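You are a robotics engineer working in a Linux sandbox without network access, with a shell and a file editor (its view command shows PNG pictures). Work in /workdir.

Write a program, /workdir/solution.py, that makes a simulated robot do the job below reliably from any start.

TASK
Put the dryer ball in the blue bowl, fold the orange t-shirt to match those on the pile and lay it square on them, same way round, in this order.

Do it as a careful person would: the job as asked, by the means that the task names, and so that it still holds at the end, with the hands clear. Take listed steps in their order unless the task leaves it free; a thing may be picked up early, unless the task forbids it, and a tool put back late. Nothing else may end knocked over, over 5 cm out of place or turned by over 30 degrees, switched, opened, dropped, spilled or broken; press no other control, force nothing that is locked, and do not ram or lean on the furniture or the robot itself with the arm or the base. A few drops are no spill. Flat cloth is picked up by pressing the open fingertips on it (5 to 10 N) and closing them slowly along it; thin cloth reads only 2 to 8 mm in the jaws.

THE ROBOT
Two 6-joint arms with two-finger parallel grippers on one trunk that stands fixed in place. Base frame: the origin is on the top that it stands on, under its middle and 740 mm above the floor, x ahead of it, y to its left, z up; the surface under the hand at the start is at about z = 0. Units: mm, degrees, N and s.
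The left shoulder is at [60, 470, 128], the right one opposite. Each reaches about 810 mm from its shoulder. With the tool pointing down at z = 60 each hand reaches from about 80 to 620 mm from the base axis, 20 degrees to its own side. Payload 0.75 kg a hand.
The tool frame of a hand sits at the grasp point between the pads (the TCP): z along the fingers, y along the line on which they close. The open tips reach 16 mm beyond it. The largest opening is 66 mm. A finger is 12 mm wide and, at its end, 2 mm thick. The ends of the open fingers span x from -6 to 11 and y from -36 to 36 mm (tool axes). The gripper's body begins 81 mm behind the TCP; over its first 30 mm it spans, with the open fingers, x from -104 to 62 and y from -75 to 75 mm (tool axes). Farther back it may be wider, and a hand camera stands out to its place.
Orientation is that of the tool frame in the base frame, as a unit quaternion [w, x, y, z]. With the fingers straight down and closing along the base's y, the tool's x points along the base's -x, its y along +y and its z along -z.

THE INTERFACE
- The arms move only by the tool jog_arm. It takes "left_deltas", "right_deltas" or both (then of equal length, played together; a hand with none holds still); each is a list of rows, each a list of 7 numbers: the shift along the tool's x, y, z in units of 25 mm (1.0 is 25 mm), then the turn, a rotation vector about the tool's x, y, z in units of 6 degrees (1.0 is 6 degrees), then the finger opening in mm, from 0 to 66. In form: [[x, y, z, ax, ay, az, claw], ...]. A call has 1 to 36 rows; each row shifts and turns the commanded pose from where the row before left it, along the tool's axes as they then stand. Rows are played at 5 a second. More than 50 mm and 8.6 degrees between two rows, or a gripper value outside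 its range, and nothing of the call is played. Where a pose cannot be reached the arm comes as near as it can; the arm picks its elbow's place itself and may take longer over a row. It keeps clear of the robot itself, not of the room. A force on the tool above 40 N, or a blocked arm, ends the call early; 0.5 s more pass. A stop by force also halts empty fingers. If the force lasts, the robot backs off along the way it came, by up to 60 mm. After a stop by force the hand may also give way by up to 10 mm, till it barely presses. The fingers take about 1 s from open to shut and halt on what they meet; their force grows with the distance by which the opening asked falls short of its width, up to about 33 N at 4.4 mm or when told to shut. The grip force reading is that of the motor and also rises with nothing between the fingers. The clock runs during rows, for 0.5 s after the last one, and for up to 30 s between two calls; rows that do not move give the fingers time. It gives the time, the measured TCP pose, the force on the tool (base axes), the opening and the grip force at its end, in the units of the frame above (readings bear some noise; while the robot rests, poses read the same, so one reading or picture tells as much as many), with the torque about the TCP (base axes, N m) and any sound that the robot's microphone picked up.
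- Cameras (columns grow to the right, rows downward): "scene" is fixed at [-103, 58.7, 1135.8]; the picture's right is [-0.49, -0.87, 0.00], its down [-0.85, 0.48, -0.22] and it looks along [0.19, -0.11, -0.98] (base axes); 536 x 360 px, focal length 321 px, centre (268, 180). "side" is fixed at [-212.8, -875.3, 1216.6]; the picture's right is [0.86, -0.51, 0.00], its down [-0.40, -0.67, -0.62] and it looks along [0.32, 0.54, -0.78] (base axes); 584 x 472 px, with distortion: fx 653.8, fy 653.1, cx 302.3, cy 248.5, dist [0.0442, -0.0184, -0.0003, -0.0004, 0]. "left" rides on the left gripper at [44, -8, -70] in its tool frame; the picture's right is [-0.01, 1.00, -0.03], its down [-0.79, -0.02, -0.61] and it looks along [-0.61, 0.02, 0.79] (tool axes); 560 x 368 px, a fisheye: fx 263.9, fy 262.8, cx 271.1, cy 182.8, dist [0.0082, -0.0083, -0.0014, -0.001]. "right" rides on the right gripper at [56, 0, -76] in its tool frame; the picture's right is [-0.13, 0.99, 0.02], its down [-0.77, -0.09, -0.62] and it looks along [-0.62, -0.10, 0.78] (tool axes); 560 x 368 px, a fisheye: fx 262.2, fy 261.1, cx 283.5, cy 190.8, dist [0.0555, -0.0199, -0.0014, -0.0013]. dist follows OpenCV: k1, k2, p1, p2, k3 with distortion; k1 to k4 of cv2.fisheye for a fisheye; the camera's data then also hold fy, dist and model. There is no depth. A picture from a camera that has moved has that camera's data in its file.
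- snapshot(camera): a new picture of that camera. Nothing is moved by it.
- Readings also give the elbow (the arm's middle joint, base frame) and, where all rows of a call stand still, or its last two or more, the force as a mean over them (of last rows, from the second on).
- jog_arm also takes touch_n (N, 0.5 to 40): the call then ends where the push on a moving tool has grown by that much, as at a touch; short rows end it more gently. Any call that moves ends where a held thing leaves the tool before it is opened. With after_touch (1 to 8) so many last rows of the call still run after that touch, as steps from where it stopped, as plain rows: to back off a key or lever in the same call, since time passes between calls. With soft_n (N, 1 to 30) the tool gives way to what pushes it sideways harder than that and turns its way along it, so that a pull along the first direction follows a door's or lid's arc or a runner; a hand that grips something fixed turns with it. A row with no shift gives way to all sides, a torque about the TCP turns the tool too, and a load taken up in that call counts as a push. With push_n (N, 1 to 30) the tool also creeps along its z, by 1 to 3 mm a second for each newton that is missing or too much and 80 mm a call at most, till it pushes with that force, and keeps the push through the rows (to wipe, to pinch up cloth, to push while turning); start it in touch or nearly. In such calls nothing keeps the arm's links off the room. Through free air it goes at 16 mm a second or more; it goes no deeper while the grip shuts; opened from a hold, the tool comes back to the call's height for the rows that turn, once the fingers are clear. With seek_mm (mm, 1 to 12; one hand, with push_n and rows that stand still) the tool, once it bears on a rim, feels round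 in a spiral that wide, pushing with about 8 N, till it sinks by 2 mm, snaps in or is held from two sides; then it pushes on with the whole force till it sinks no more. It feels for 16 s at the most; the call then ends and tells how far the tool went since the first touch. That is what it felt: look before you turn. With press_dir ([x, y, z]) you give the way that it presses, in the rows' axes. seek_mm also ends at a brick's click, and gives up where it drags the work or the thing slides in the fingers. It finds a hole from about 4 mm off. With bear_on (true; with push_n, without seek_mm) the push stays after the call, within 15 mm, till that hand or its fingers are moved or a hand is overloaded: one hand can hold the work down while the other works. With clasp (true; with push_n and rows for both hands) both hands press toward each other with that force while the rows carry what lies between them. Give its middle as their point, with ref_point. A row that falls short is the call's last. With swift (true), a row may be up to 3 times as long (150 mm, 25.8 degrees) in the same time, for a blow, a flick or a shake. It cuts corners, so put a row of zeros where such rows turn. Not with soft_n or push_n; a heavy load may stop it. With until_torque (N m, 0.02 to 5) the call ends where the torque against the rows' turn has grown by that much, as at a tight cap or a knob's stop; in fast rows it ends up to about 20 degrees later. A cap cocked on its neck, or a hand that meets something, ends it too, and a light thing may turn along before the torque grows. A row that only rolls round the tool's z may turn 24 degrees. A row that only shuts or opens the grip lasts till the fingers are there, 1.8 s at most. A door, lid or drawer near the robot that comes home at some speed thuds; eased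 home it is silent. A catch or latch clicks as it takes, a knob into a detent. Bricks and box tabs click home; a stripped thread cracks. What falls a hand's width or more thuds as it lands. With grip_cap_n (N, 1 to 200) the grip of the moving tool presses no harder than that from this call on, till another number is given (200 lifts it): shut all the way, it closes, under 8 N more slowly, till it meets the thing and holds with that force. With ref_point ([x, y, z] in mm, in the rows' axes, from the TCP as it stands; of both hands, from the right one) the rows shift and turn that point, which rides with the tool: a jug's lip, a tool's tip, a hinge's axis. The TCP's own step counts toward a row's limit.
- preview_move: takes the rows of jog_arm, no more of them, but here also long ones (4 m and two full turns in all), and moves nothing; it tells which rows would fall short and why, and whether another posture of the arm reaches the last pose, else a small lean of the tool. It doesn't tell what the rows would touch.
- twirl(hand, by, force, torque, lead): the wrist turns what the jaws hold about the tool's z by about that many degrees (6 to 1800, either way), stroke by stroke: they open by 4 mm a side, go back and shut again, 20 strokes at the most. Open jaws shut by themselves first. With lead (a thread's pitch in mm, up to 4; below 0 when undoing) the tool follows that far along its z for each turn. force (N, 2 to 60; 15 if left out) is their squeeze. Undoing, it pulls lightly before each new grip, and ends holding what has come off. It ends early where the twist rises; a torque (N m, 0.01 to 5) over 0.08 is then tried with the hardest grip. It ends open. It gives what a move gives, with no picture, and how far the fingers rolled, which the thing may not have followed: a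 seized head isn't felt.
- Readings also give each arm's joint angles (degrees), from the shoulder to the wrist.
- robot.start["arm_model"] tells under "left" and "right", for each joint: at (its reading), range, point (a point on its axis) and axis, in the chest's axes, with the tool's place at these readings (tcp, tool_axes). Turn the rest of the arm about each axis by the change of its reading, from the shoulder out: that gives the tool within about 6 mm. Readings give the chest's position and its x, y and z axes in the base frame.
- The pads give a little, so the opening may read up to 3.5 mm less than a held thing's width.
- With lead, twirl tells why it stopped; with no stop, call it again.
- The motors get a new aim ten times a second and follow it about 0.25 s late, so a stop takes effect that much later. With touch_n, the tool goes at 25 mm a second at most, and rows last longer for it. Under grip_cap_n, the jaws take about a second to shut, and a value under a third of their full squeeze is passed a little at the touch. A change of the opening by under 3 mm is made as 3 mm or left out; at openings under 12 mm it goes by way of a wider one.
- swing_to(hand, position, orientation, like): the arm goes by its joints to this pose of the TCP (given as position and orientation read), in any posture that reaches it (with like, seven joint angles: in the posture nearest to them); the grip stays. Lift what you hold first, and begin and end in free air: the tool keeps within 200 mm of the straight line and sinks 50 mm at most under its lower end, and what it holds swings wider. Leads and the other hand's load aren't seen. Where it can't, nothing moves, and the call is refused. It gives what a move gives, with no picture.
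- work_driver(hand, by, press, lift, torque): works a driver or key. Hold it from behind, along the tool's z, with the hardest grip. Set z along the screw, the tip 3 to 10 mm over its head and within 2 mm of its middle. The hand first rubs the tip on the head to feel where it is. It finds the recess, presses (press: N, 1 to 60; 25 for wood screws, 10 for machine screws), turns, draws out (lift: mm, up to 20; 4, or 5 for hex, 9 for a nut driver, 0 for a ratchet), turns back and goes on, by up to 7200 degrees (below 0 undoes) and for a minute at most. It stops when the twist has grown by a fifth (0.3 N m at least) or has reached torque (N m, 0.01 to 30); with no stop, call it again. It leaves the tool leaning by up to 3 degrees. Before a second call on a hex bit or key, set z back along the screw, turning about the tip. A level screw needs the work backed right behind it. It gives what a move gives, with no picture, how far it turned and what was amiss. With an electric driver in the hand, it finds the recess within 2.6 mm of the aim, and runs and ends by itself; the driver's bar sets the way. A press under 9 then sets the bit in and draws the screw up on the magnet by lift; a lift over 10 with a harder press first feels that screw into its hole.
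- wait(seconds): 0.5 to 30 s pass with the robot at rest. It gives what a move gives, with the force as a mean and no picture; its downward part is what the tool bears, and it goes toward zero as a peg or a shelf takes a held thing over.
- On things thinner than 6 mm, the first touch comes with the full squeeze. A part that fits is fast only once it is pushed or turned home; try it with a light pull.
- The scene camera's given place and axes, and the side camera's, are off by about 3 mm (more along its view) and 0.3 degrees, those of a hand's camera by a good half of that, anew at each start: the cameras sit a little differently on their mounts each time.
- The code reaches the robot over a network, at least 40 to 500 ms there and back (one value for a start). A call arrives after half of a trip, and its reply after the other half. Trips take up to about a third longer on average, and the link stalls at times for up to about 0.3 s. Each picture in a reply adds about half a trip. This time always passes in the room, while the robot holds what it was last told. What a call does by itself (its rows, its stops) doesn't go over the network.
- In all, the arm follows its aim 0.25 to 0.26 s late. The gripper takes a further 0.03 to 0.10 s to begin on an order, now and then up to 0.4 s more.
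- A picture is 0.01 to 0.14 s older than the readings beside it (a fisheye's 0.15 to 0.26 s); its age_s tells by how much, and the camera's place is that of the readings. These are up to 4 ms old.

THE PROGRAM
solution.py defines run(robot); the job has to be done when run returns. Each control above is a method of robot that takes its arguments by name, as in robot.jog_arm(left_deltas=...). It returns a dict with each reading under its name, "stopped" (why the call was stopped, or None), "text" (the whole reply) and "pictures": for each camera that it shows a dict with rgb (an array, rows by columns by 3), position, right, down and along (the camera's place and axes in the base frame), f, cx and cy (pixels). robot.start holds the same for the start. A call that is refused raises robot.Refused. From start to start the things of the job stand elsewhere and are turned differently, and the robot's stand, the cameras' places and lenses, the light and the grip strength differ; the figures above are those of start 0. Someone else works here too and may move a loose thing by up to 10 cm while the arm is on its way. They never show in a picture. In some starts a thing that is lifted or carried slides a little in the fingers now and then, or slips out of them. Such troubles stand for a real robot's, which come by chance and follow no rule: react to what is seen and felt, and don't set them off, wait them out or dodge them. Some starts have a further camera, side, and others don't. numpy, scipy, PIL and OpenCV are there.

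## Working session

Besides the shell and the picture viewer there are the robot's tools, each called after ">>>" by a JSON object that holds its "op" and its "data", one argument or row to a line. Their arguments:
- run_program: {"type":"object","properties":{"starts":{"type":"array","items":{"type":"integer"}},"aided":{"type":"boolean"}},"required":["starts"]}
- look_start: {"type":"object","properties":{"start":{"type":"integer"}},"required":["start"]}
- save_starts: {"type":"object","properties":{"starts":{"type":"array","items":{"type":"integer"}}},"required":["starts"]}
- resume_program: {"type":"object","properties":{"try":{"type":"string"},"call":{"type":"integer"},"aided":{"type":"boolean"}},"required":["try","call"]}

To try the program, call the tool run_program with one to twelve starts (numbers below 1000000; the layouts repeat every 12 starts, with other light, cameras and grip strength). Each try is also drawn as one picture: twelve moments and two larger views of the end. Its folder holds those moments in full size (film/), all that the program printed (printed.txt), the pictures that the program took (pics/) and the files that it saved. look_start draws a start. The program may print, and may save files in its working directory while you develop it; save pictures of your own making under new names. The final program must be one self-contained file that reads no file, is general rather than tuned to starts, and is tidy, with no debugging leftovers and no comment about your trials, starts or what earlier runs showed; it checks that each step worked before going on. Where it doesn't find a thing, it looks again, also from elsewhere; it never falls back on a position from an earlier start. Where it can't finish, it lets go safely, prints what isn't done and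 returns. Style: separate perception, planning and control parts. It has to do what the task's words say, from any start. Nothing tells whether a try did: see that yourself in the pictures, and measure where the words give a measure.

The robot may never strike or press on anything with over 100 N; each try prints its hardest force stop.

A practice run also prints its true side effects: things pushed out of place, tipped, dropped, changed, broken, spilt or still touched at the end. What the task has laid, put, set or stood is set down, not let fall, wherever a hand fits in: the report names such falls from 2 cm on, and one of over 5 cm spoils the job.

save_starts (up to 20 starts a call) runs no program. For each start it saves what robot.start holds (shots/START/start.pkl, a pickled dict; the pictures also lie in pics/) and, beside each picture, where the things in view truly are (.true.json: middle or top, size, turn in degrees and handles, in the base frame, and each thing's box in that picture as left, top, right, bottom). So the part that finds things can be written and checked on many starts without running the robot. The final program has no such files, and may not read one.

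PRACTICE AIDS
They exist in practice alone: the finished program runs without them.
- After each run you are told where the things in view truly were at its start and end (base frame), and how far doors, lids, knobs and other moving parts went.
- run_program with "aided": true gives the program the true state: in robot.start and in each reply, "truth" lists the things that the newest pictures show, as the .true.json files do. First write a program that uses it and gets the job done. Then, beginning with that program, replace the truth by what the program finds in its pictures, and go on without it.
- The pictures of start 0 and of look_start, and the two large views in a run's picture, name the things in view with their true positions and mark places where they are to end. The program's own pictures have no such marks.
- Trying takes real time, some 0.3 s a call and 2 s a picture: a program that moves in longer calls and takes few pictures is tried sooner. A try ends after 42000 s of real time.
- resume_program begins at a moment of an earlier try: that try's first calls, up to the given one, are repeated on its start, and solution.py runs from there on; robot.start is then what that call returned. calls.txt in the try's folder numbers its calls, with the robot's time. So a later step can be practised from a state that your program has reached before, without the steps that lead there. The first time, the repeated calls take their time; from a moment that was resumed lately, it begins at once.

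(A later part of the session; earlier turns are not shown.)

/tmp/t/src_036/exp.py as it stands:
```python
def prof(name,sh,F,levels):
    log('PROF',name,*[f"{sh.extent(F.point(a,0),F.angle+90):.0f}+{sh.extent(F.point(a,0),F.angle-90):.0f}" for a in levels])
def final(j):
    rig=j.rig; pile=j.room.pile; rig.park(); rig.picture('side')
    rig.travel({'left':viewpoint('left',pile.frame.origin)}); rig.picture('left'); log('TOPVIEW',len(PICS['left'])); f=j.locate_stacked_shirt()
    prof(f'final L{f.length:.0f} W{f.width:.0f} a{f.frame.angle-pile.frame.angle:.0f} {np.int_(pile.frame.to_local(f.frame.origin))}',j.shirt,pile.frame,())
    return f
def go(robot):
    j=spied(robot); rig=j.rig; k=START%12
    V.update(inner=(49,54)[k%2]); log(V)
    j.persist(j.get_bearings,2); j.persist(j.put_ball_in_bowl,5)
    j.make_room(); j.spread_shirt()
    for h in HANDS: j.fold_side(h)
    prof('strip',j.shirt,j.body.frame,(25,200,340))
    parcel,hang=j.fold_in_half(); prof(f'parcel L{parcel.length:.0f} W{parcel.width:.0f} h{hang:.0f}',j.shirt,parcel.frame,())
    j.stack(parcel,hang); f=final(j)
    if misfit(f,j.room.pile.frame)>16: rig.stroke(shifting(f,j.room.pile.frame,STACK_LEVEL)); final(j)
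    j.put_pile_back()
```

View /workdir/v/a.png

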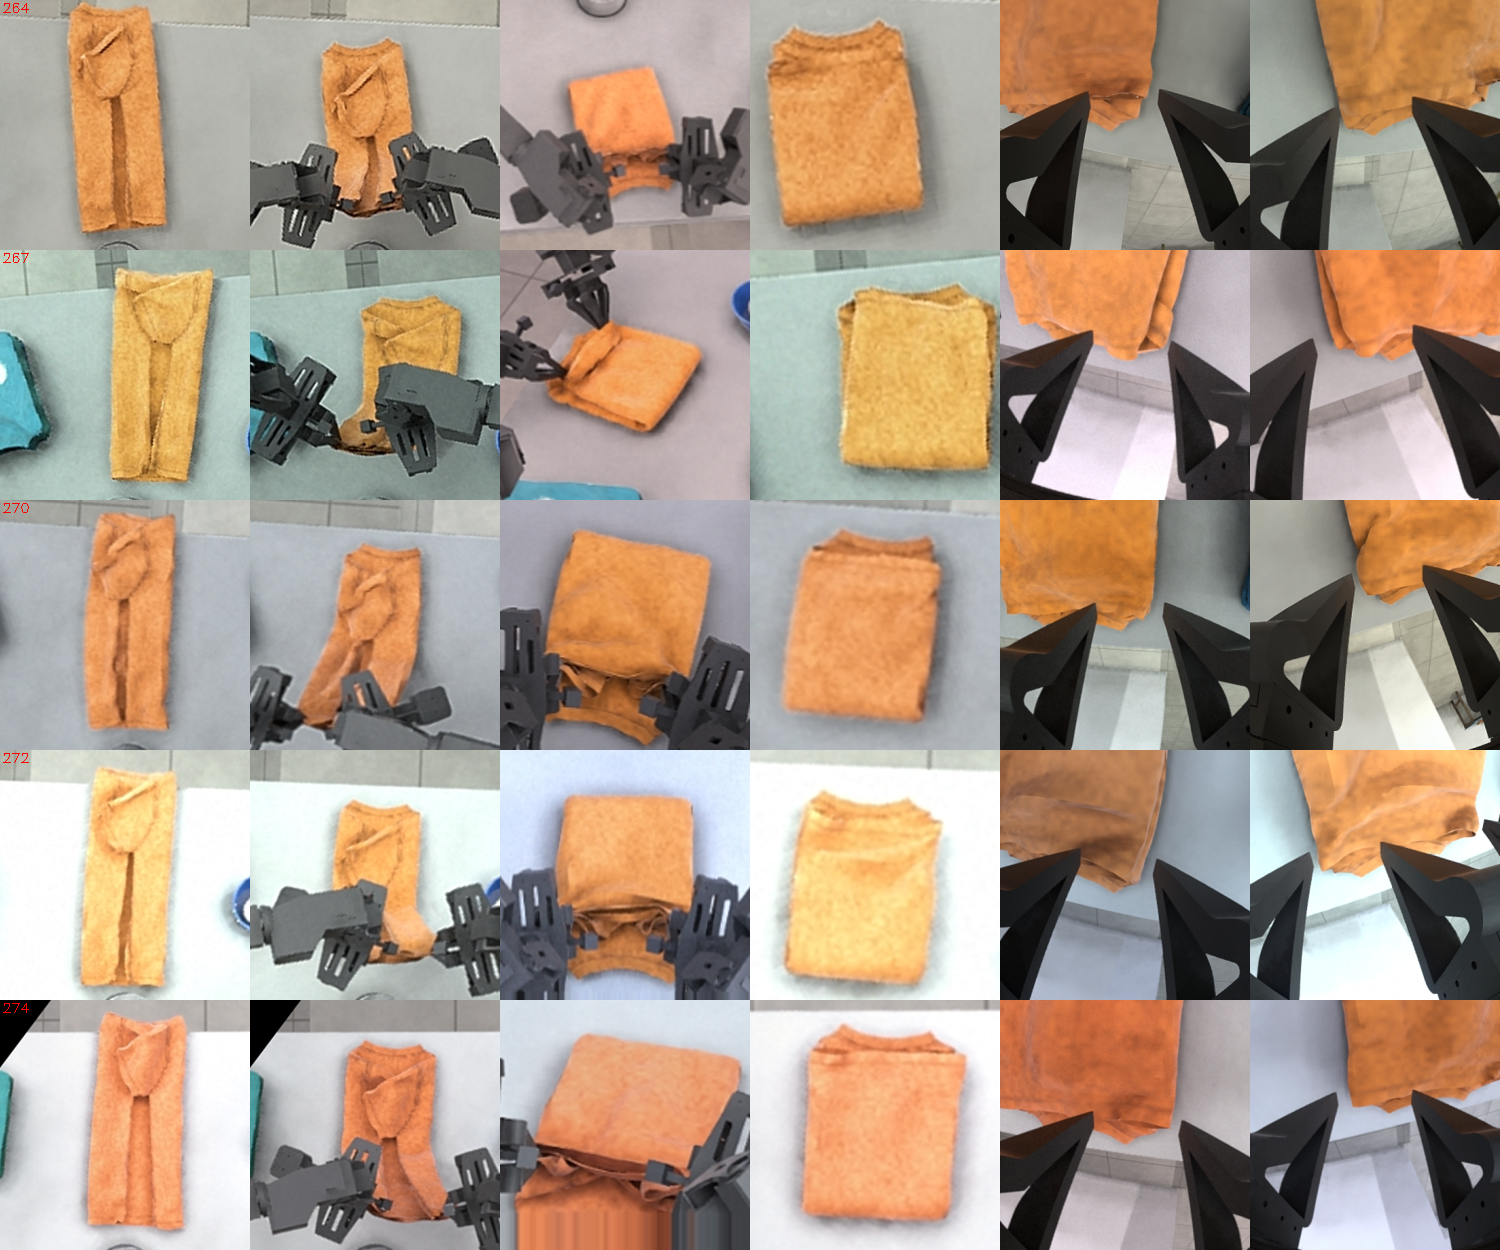

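```bash
cd /workdir; ls; wc -l src/*.py; cat mk; cat mkf
```

```text
exp.py
mk
mkf
pics
runs
shots
solution.py
src
start0
tools
v
  205 src/1_geometry.py
  422 src/2_perception.py
  472 src/3_planning.py
  232 src/4_control.py
  400 src/5_task.py
  118 src/x_base.py
   75 src/x_debug.py
   90 src/x_exp.py
 2014 total
#!/bin/sh
cd /workdir; cat src/[1-5]_*.py src/x_debug.py exp.py > solution.py; python tools/lint.py solution.py; date
#!/bin/sh
cd /workdir; cat src/[1-5]_*.py > solution.py; python tools/lint.py solution.py; date
```

```bash
cd /workdir; cat src/exp.py; cat tools/ed.py
```

```text
import os
F={'g':'1_geometry','q':'2_perception','p':'3_planning','c':'4_control','t':'5_task','x':'x_debug'}
def path(k): return '/workdir/exp.py' if k=='e' else f'/workdir/src/{F[k]}.py'
def sub(k,a,b,c=1):
    p=path(k); s=open(p).read(); assert a in s,(p,a); open(p,'w').write(s.replace(a,b,c))
def between(k,a,b,new):
    p=path(k); s=open(p).read(); i=s.index(a); j=s.index(b,i+1) if b else len(s); open(p,'w').write(s[:i]+new+s[j:])cat: src/exp.py: No such file or directory
```

```bash
cd /workdir; cat exp.py; cat src/x_debug.py; cat src/5_task.py
```

```text
def prof(name,sh,F,levels):
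    log('PROF',name,*[f"{sh.extent(F.point(a,0),F.angle+90):.0f}+{sh.extent(F.point(a,0),F.angle-90):.0f}" for a in levels])
def final(j):
    rig=j.rig; pile=j.room.pile; rig.park(); rig.picture('side')
    rig.travel({'left':viewpoint('left',np.clip(pile.frame.origin,0,(330,400)))}); rig.picture('left'); log('TOPVIEW',len(PICS['left'])); f=j.locate_stacked_shirt()
    prof(f'final L{f.length:.0f} W{f.width:.0f} a{f.frame.angle-pile.frame.angle:.0f} {np.int_(pile.frame.to_local(f.frame.origin))}',j.shirt,pile.frame,())
after(None,'drawing_in',lambda r,sh,d,b:prof('strip',sh,b.frame,(25,200,340)))
after(Job,'fold_in_half',lambda r,j:prof(f'parcel L{r[0].length:.0f} W{r[0].width:.0f} h{r[1]:.0f}',j.shirt,r[0].frame,()))
def go(robot):
    real_run(robot); final(JOB[0])
_ch=Job.clear_hem
def _ch2(j):
    if START%4==1:
        strip=box_around(j.look_at_shirt().mask,j.body.frame.angle); prof('pre',j.shirt,j.body.frame,(25,200,340))
        j.rig.stroke(shifting(strip,strip.frame.moved(12),8)); j.follow_shirt(); s=box_around(j.shirt.mask,j.body.frame.angle)
        log('NOTE dragged',strip.frame.to_local(s.frame.origin),s.frame.angle-strip.frame.angle,s.length-strip.length,s.width-strip.width)
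    _ch(j)
Job.clear_hem=_ch2
# ---------------- development only
import os,time,pickle,builtins,traceback
np.set_printoptions(suppress=True,precision=1,linewidth=200)
def log(*a):
    with open('log.txt','a') as f: builtins.print(*a,file=f)
START=int(os.getcwd().split('start')[-1].split('_')[0]) if 'start' in os.getcwd() else 0
PICS={}
class Spy:
    def __init__(s,robot):
        s.r=robot; s.start=robot.start; s.Refused=robot.Refused; s.n=0; s.t0=time.time(); s.rig=None; s.truth=[]; s.ball=(0,0,0)
    def __getattr__(s,name):
        def call(**k):
            r=getattr(s.r,name)(**k); s.n+=1
            if name=='snapshot':
                s.truth=r.get('truth',[]); PICS.setdefault(k['camera'],[]).append(s.n)
                for t in s.truth:
                    if t['name'].startswith('orange') and k['camera']=='scene': log('   truth',s.n,np.int_(t['own_corners']).tolist(),'neck',t['neck'],'open',t['lies_open'],'top',t['top_z'],'box',np.int_(t['corners'])[:,:2].tolist())
                    if t['name']=='folded t-shirt' and k['camera']=='scene': log('   slab',s.n,*t['centre'],t['yaw'])
                    if t['name']=='dryer ball' and np.linalg.norm(np.subtract(t['centre'],s.ball))>1: s.ball=t['centre']; log('   true ball',t['centre'])
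            elif 'time_s' in r and s.rig:
                who='/'.join([f.name for f in traceback.extract_stack()[:-1] if f.name not in('move','_play','travel')][-2:])
                out=[]
                for h,a in s.rig.arms.items():
                    if h+'_deltas' in k or name!='jog_arm':
                        a.read(r); lean=np.degrees(np.arccos(min(1,-a.reading[1].as_matrix()[2,2])))
                        out.append(f"{h[0]}{np.int_(a.tip.round())} e{np.int_((a.reading[0]-a.command[0]).round())} F{np.int_(a.force.round())} w{a.width} L{lean:.0f}")
                log(' '.join(f"[{s.n} {r['time_s']:.0f}s/{time.time()-s.t0:.0f}] {who} {' | '.join(out)}".split()))
                extra=[l for l in r['text'].split('\n') if l and not l.startswith(('time_s','left_','right_','chest','left joints','right joints','stops so'))]
                if extra: log('   !!',extra)
            if s.rig:
                os.makedirs('st',exist_ok=True)
                pickle.dump({h:(a.command,a.opening,a.calibration.offsets,a.calibration.information,a.reading) for h,a in s.rig.arms.items()},open(f'st/{s.n}.pkl','wb'))
            return r
        return call
def resume(robot,tr,n):
    spy=Spy(robot); spy.n=n
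    if 'left_position' not in spy.start: spy.start=spy.wait(seconds=0.5)
    rig=Rig(spy); spy.rig=rig
    for h,v in pickle.load(open(f'/workdir/runs/{tr}/st/{n}.pkl','rb')).items():
        a=rig.arms[h]; a.command,a.opening,a.calibration.offsets,a.calibration.information=v[:4]
    job=Job(spy); job.rig=rig; job.arms=rig.arms; return job
RUN=int(os.path.basename(os.getcwd())[:3]) if os.path.basename(os.getcwd())[:3].isdigit() else 0

Frame.__repr__=lambda f:f'F({f.origin},{f.angle:.1f})'
def after(owner,name,fn):
    old=getattr(owner,name) if owner else globals()[name]
    def new(*a,**k):
        r=old(*a,**k); fn(r,*a); return r
    new.__code__=new.__code__.replace(co_name='move')
    if owner: setattr(owner,name,new)
    else: globals()[name]=new
JOB=[]
def _job(r,j,robot): robot.rig=j.rig; JOB.append(j)
after(Job,'__init__',_job)
def _sb(s,*a): Exception.__init__(s,*a); log('SETBACK',*a,[f.name for f in traceback.extract_stack()[-5:-1]])
Setback.__init__=_sb
after(Job,'free_hands',lambda r,j:log('NOTE free_hands',traceback.format_exc()[-300:].replace('\n',' ')))
after(Job,'search',lambda r,j,f,name,*a:log('found',name,r))
after(Job,'track_pile',lambda r,j:log('shift',r))
after(None,'has_moved',lambda r,p,c,*a:r and log('MOVED',c.__name__))
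after(Job,'sight_bowl',lambda r,*a:log('NOTE bowl',r))
after(None,'shifting',lambda r,p,pl,z:log('NOTE drag',pl.origin-p.frame.origin,z))
after(None,'fit_body',lambda r,*a:log('body',r))
after(None,'reach_beyond',lambda r,*a:log('   beyond',r))
_let=Rig.let_go
def _lg(s,h):
    who=traceback.extract_stack()[-2].name
    if who=='take': log('MISS')
    elif 'side' in s.robot.start['pictures']: s.picture('side')
    _let(s,h)
Rig.let_go=_lg
real_run=run
def run(robot):
    try: go(Spy(robot))
    except Exception as e: log('FAIL',traceback.format_exc()); print('FAIL',repr(e)[:90])
# ======================================================================================
# The job
# ======================================================================================

LOOKOUTS = [(290, 330), (120, 200), (300, 60), (300, -360), (120, -200), (300, -60)]
BALL_GRIP, FULL_GRIP = 14, 200
BESIDE_BOWL = np.array([85.0, -40.0])
# Measuring raises ValueError where the cloth lacks the edge that a step looks for.
TROUBLES = (Setback, ValueError)


class Job:
    """The steps of the job; each one looks first and checks its result."""

    def __init__(self, robot):
        self.rig = Rig(robot)
        self.arms = self.rig.arms
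        self.room = self.shirt = self.body = None
        self.pile_home = self.top_shirt = None

    def attempt(self, name, step, tries):
        try:
            self.persist(step, tries)
        except TROUBLES as trouble:
            print(f"Not done: {name} ({trouble}).")
            return False
        return True

    def persist(self, step, tries):
        """Try a step till it works. After each setback the hands set down what they hold."""
        for remaining in reversed(range(tries)):
            try:
                return step()
            except TROUBLES:
                self.free_hands()
                if not remaining:
                    raise

    def free_hands(self):
        for _ in range(3):
            holding = [hand for hand, arm in self.arms.items() if arm.holds]
            with suppress(*TROUBLES):
                if holding and self.arms[holding[0]].width > 35:
                    self.move_ball_to(holding[0], self.room.free_spot(Shirt([self.rig.picture("scene")])))
                elif holding:
                    self.lay(setting_down({hand: self.arms[hand].goal for hand in holding}, self.room))
                return self.rig.park()

    # ---- looking ---------------------------------------------------------------------

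    def search(self, finder, name, side, colour=None):
        """Find a thing in the scene picture, else from above with the hands.

        They look where its colour was glimpsed, or else all over the table, one side first.
        """
        self.rig.park()
        picture = self.rig.picture("scene")
        found = finder(picture)
        for lookout in sorted(LOOKOUTS, key=lambda spot: -side * spot[1]):
            if found is not None:
                break
            spot = colour and glimpse(picture, colour, PILE_TOP)
            spot = lookout if spot is None else spot
            hand = nearest_hand(spot)
            self.rig.travel({other: viewpoint(hand, spot) if other == hand else parked(other)
                             for other in HANDS})
            picture = self.rig.picture(hand)
            found = finder(picture)
        self.rig.park()
        if found is None:
            raise Setback(f"{name} was not found")
        return found

    def locate_pile(self):
        return self.search(find_pile, "the pile", 1, teal)

    def locate_stacked_shirt(self):
        return box_around(self.look_at_shirt(STACK_LEVEL).mask, self.room.pile.frame.angle)

    def locate_ball(self, expected=None):
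        return self.search(lambda picture: find_ball(picture, expected), "the dryer ball", 1)

    def locate_bowl(self):
        return self.search(find_bowl, "the blue bowl", -1, deep_blue)

    def look_at_shirt(self, z=CLOTH_LEVEL):
        """The shirt in the scene picture, filled in by the hand cameras where it is hidden."""
        self.rig.park()
        pictures = [self.rig.picture("scene")]
        shirt = Shirt(pictures, z)
        for lookout in LOOKOUTS:
            if shirt.area > 8000 and (len(shirt.cut_off) < 40 or len(pictures) > 2):
                self.shirt = shirt
                return shirt
            spot = np.median(shirt.cut_off, axis=0) if len(shirt.cut_off) >= 40 else lookout
            hand = nearest_hand(spot)
            self.rig.travel({hand: viewpoint(hand, np.clip(spot, (170, -400), (330, 400)))})
            pictures.append(self.rig.picture(hand, shirt.outline, z, spread=5.0))
            self.rig.park()
            shirt = Shirt(pictures, z)
        raise Setback("the orange t-shirt was not found")

    def survey(self):
        pile = self.locate_pile()
        bowl = self.locate_bowl()
        self.room = Room(self.search(find_front_edge, "the table's edge", -1), bowl, pile)

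    def get_bearings(self):
        self.survey()
        self.pile_home = self.room.pile.frame
        spot = self.room.free_spot(self.look_at_shirt(), self.locate_ball())
        for hand in HANDS:
            self.rig.feel_table(hand, spot, tool(reach_bearing(hand, spot)))
            self.rig.park()

    # ---- the ball --------------------------------------------------------------------

    def ball_is_home(self):
        return self.search(ball_in_bowl, "the blue bowl", -1, deep_blue)

    def put_ball_in_bowl(self):
        if self.ball_is_home():
            return
        bowl, ball = self.locate_bowl(), self.locate_ball()
        hand, nearest = nearest_hand(bowl.centre), nearest_hand(ball.centre)
        correction = self.sight_bowl(hand, bowl)
        if hand != nearest and reach(hand, ball.centre) > 540:
            spot = self.room.free_spot(self.look_at_shirt())
            self.pick_ball(nearest, ball)
            self.move_ball_to(nearest, spot)
            ball = self.locate_ball(spot)
        self.pick_ball(hand, ball)
        self.carry_ball(hand, bowl.centre + BESIDE_BOWL)
        bowl = find_bowl(self.rig.picture("scene")) or bowl
        self.move_ball_to(hand, bowl.centre + correction)
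        if not self.ball_is_home():
            raise Setback("the dryer ball did not end up in the bowl")

    def sight_bowl(self, hand, bowl):
        """How far the hand has to aim off the place where the scene camera shows the bowl."""
        yaw = reach_bearing(hand, bowl.centre)
        above = at_height(bowl.centre - 40 * heading(yaw), 85)
        self.rig.travel({hand: Waypoint(above, tool(yaw), WIDE_OPEN)})
        correction = (find_bowl(self.rig.picture(hand)) or bowl).centre - bowl.centre
        self.rig.park()
        return correction if np.linalg.norm(correction) < 35 else np.zeros(2)

    def pick_ball(self, hand, ball):
        arm = self.arms[hand]
        for _ in range(4):
            yaw = reach_bearing(hand, ball.centre)
            turn = tool(yaw, -np.clip((200 - reach(hand, ball.centre)) / 4, 0, 20), yaw)
            if not clears_trunk(hand, at_height(ball.centre, 0), turn, WIDE_OPEN):
                turn = standing_turn(hand, ball.centre, yaw + 90, opening=WIDE_OPEN)
            self.rig.travel({hand: Waypoint(at_height(ball.centre, 72), turn, WIDE_OPEN)}, 95)
            ball = find_ball(self.rig.picture(hand), ball.centre)
            if ball is None:
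                raise Setback("the dryer ball is no longer where it was")
            if np.linalg.norm(ball.centre - arm.tip[:2]) < 20:
                break
        spot = ball.centre - arm.lag
        self.rig.move({hand: [Waypoint(at_height(spot, 62), speed=50),
                              Waypoint(at_height(spot, ball.radius - 16), speed=70)]})
        self.rig.move({hand: [Waypoint(opening=0.0)] * 2}, grip_cap_n=BALL_GRIP)
        if arm.width < 40:
            raise Setback("the fingers missed the dryer ball")

    def carry_ball(self, hand, spot):
        goal = Waypoint(at_height(spot, 70), tool(reach_bearing(hand, spot)), speed=130)
        self.rig.travel({hand: goal}, 100)
        if self.arms[hand].width < 35:
            raise Setback("the dryer ball slipped out")

    def move_ball_to(self, hand, spot):
        arm = self.arms[hand]
        self.carry_ball(hand, spot)
        self.rig.press({hand: at_height(spot, 13)}, force=8.0)
        if arm.tip[2] > 36:
            raise Setback("the dryer ball met something on its way down")
        self.rig.move({hand: [Waypoint(opening=WIDE_OPEN)] * 2}, grip_cap_n=FULL_GRIP)
        self.rig.move({hand: [Waypoint(arm.goal.tip + 60 * UP, speed=80)]})

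    # ---- handling cloth --------------------------------------------------------------

    def take(self, plan, z=CLOTH_LEVEL, spread=2.5):
        """Look at the shirt, plan a handling and pinch the cloth for it; after a miss, farther in."""
        for effort in range(5):
            shirt = self.look_at_shirt(min(z, PARCEL_LEVEL))
            handling = plan(shirt, min(6 * effort, 15))
            self.rig.travel({hand: grip[0]._replace(tip=grip[0].tip + (z + 36) * UP)
                             for hand, grip in handling.grips.items()})
            if has_moved(self.rig.picture("scene"), orange, min(z, PARCEL_LEVEL), shirt.mask):
                self.follow_shirt()
                continue
            for hand in handling.grips:
                self.rig.picture(hand, shirt.outline, z, spread)
            with suppress(Setback):
                self.rig.pinch(handling.grips, 9.0)
                if all(self.arms[hand].holds for hand in handling.grips):
                    return handling
            self.rig.let_go(handling.grips)
        raise Setback("the fingers did not catch the cloth")

    def follow_shirt(self):
        """The shirt has moved: shift the frame of its body along with it."""
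        if self.body:
            before, after = Frame(self.shirt.middle, 0), Frame(self.look_at_shirt().middle, 0)
            self.body = self.body._replace(frame=self.body.frame.carried(before, after))

    def carry(self, paths):
        self.rig.move(paths)
        if not all(self.arms[hand].holds for hand in paths):
            raise Slip("the cloth slipped out of the fingers")
        return {hand: path[-1] for hand, path in paths.items()}

    def lay(self, paths):
        self.rig.move(paths)
        self.rig.let_go(paths)

    def handle(self, plan, *sight):
        self.lay(self.take(plan, *sight).paths)

    # ---- folding ---------------------------------------------------------------------

    def spread_shirt(self):
        """Bring the shirt to lie flat and face down, with its hem toward the robot."""
        for _ in range(7):
            shirt = self.look_at_shirt()
            self.body = body = fit_body(shirt.outline)
            if body is None or body.match < 0.6:
                self.handle(lambda *cloth: stretching(*cloth, self.room), 20, 8)
            elif not lies_spread(shirt, body):
                self.handle(lambda *cloth: spreading(*cloth, self.body, self.room))
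            else:
                self.rig.stroke(flattening(body))
                self.body = fit_body(self.look_at_shirt().outline) or body
                return
        raise Setback("the t-shirt could not be spread out")

    def fold_side(self, hand):
        for _ in range(5):
            shirt = self.look_at_shirt()
            if shirt.half_width(self.body.frame, 320, SIDE[hand]) > 135:
                self.handle(lambda *cloth: sleeve_fold(*cloth, self.body, hand, self.room))
            elif flares(shirt, self.body, SIDE[hand]):
                self.handle(lambda *cloth: corner_fold(*cloth, self.body, hand, self.room), 5, 4)
            else:
                return
        raise Setback(f"the t-shirt's {hand} side did not stay folded")

    def clear_hem(self):
        """Draw the strip ahead till the fingers fit between its hem and the trunk."""
        for _ in range(4):
            shirt = self.look_at_shirt()
            grips = drawing_in(shirt, 0, self.body).grips
            if all(clears_trunk(hand, *grip[0][:3]) for hand, grip in grips.items()):
                return
            strip = box_around(shirt.mask, self.body.frame.angle)
            self.rig.stroke(shifting(strip, strip.frame.moved(12), 2 * CLOTH_LEVEL))
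            self.follow_shirt()
        raise Setback("the t-shirt's hem lies too close to the trunk")

    def fold_in_half(self):
        """Lay the hem over toward the collar. Gives the parcel and how far from its fold to hold it."""
        self.clear_hem()
        handling = self.take(lambda *cloth: drawing_in(*cloth, self.body), 6, 4)
        frame = self.shirt.centre_line(self.body.frame, 30, 330)
        self.carry(handling.paths)
        pictures = [self.rig.picture(camera) for camera in ("scene", *HANDS)]
        collar = Shirt(pictures).far_end(frame)
        paths = half_fold(handling.grips, frame.moved(collar))
        self.lay(paths)
        parcel = box_around(self.look_at_shirt(PARCEL_LEVEL).mask, frame.angle)
        hem = np.mean([path[-1].tip for path in paths.values()], axis=0)
        hang = min(parcel.frame.to_local(hem)[0] + parcel.length / 2, parcel.length - 42)
        if not (190 < parcel.length < 270 and 150 < parcel.width < 215):
            raise Setback("the folded t-shirt does not have the size of those on the pile")
        return parcel, hang

    # ---- the pile --------------------------------------------------------------------

    def track_pile(self):
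        """Look how far the pile is from home. Once covered, it has moved as the shirt on top has."""
        if self.top_shirt is None:
            pile = self.locate_pile()
        else:
            pile, before, self.top_shirt = self.room.pile, self.top_shirt, self.locate_stacked_shirt()
            pile = pile._replace(frame=pile.frame.carried(before.frame, self.top_shirt.frame))
        self.room = self.room.with_pile(pile)
        return self.pile_home.to_local(pile.frame.origin)[1]

    def slide_pile(self, shift, goal):
        first, *rest = sliding(self.room.pile, shift, goal)
        self.rig.travel({"left": first}, 130)
        self.rig.feel_table("left", first.tip, first.turn)
        self.rig.move({"left": [first, *rest]})
        self.rig.travel({"left": parked("left")}, 140)

    def make_room(self):
        self.survey()
        distance = self.room.slide_for_room()
        if distance:
            shift = self.track_pile()
            self.slide_pile(shift, shift + distance)
            self.track_pile()

    def bring_pile_in_reach(self, parcel, hang):
        """Gives how far beyond its place on the pile the hands can then take the parcel."""
        reaches = self.arms["right"].command_for
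        for least in (24, 16, 8, 0):
            shift = self.track_pile()
            beyond = reach_beyond(self.room.pile, parcel, hang, reaches)
            if beyond >= least:
                return min(beyond, 34)
            goal = slide_for_reach(self.room.pile, shift, parcel, hang, reaches)
            parcel = box_around(self.look_at_shirt(PARCEL_LEVEL).mask, parcel.frame.angle)
            place = making_way(parcel, hang, self.room.with_pile(slid(self.room.pile, shift, goal)))
            if np.linalg.norm(place.origin - parcel.frame.origin) > 15:
                self.rig.stroke(shifting(parcel, place, PARCEL_LEVEL))
                self.rig.park()
            self.slide_pile(shift, goal)
        raise Setback("the pile could not be brought within reach")

    def put_pile_back(self):
        for tolerance in (18, 18, 25, 35):
            shift = self.track_pile()
            if abs(shift) < tolerance:
                return
            self.slide_pile(shift, 0)
        raise Setback("the pile did not slide back")

    def lift_parcel(self, parcel, hang, inset):
        """Lift the parcel and give the hands' holds.

        If its lower half stays behind, or the pile is moved meanwhile, lay it back and give None.
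        """
        pile = teal(from_above(self.rig.picture("scene"), PILE_TOP)[0])
        handling = self.take(lambda cloth, deeper: lifting(cloth, deeper + inset, parcel, hang),
                             PARCEL_LEVEL, 4)
        parcel = box_around(self.shirt.mask, parcel.frame.angle)
        holds = self.carry(handling.paths)
        picture = self.rig.picture("scene")
        whole = Shirt([picture], PARCEL_LEVEL).far_end(parcel.frame) < parcel.length / 2 - 12
        if whole and not has_moved(picture, teal, PILE_TOP, pile):
            return holds
        self.lay(laying_back(handling))
        return None

    def stack(self, parcel, hang):
        for inset in (0, 8, 16):
            beyond = self.persist(lambda: self.bring_pile_in_reach(parcel, hang - inset), 3)
            holds = self.lift_parcel(parcel, hang - inset, inset)
            if holds:
                break
        else:
            raise Setback("the folded t-shirt could not be lifted whole")
        holds = self.carry(stacking(holds, parcel, hang - inset, self.room.pile, beyond))
        with suppress(Setback):
            self.rig.catch_up(self.room.pile.frame.along)
        self.rig.let_go(HANDS)
        with suppress(Setback):
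            self.rig.stroke(smoothing(holds))
        parcel = self.persist(self.locate_stacked_shirt, 2)
        if self.room.pile.distance(parcel.frame.origin) > -30:
            raise Setback("the t-shirt did not stay on the pile")
        self.top_shirt = parcel

    def fold_and_stack(self):
        self.make_room()
        self.spread_shirt()
        for hand in HANDS:
            self.fold_side(hand)
        self.stack(*self.fold_in_half())

    def square_up(self):
        """Shift the folded shirt if it lies off the pile's middle, and check how it lies."""
        pile = self.room.pile
        for _ in range(3):
            if np.abs(pile.frame.to_local(self.top_shirt.frame.origin)).max() < 16:
                break
            self.rig.stroke(shifting(self.top_shirt, pile.frame, STACK_LEVEL))
            self.top_shirt = self.locate_stacked_shirt()
        if not shows_front(self.shirt, self.top_shirt):
            raise Setback("the folded t-shirt does not lie the same way round as the others")
        if np.abs(pile.frame.turned_in(self.top_shirt.corners() - pile.grown(PILE_RIM).corners())).max() > 25:
            raise Setback("the folded t-shirt's edges do not match the pile's")


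def run(robot):
    job = Job(robot)
    steps = [("finding the things on the table", job.get_bearings, 2),
             ("putting the dryer ball in the blue bowl", job.put_ball_in_bowl, 5),
             ("folding the t-shirt and laying it on the pile", job.fold_and_stack, 2),
             ("squaring the t-shirt up on the pile", job.square_up, 1)]
    while steps and job.attempt(*steps[0]):
        del steps[0]
    for name, _, _ in steps[1:]:
        print(f"Not done: {name}.")
    if job.pile_home:
        job.attempt("leaving the pile in its place", job.put_pile_back, 2)
```

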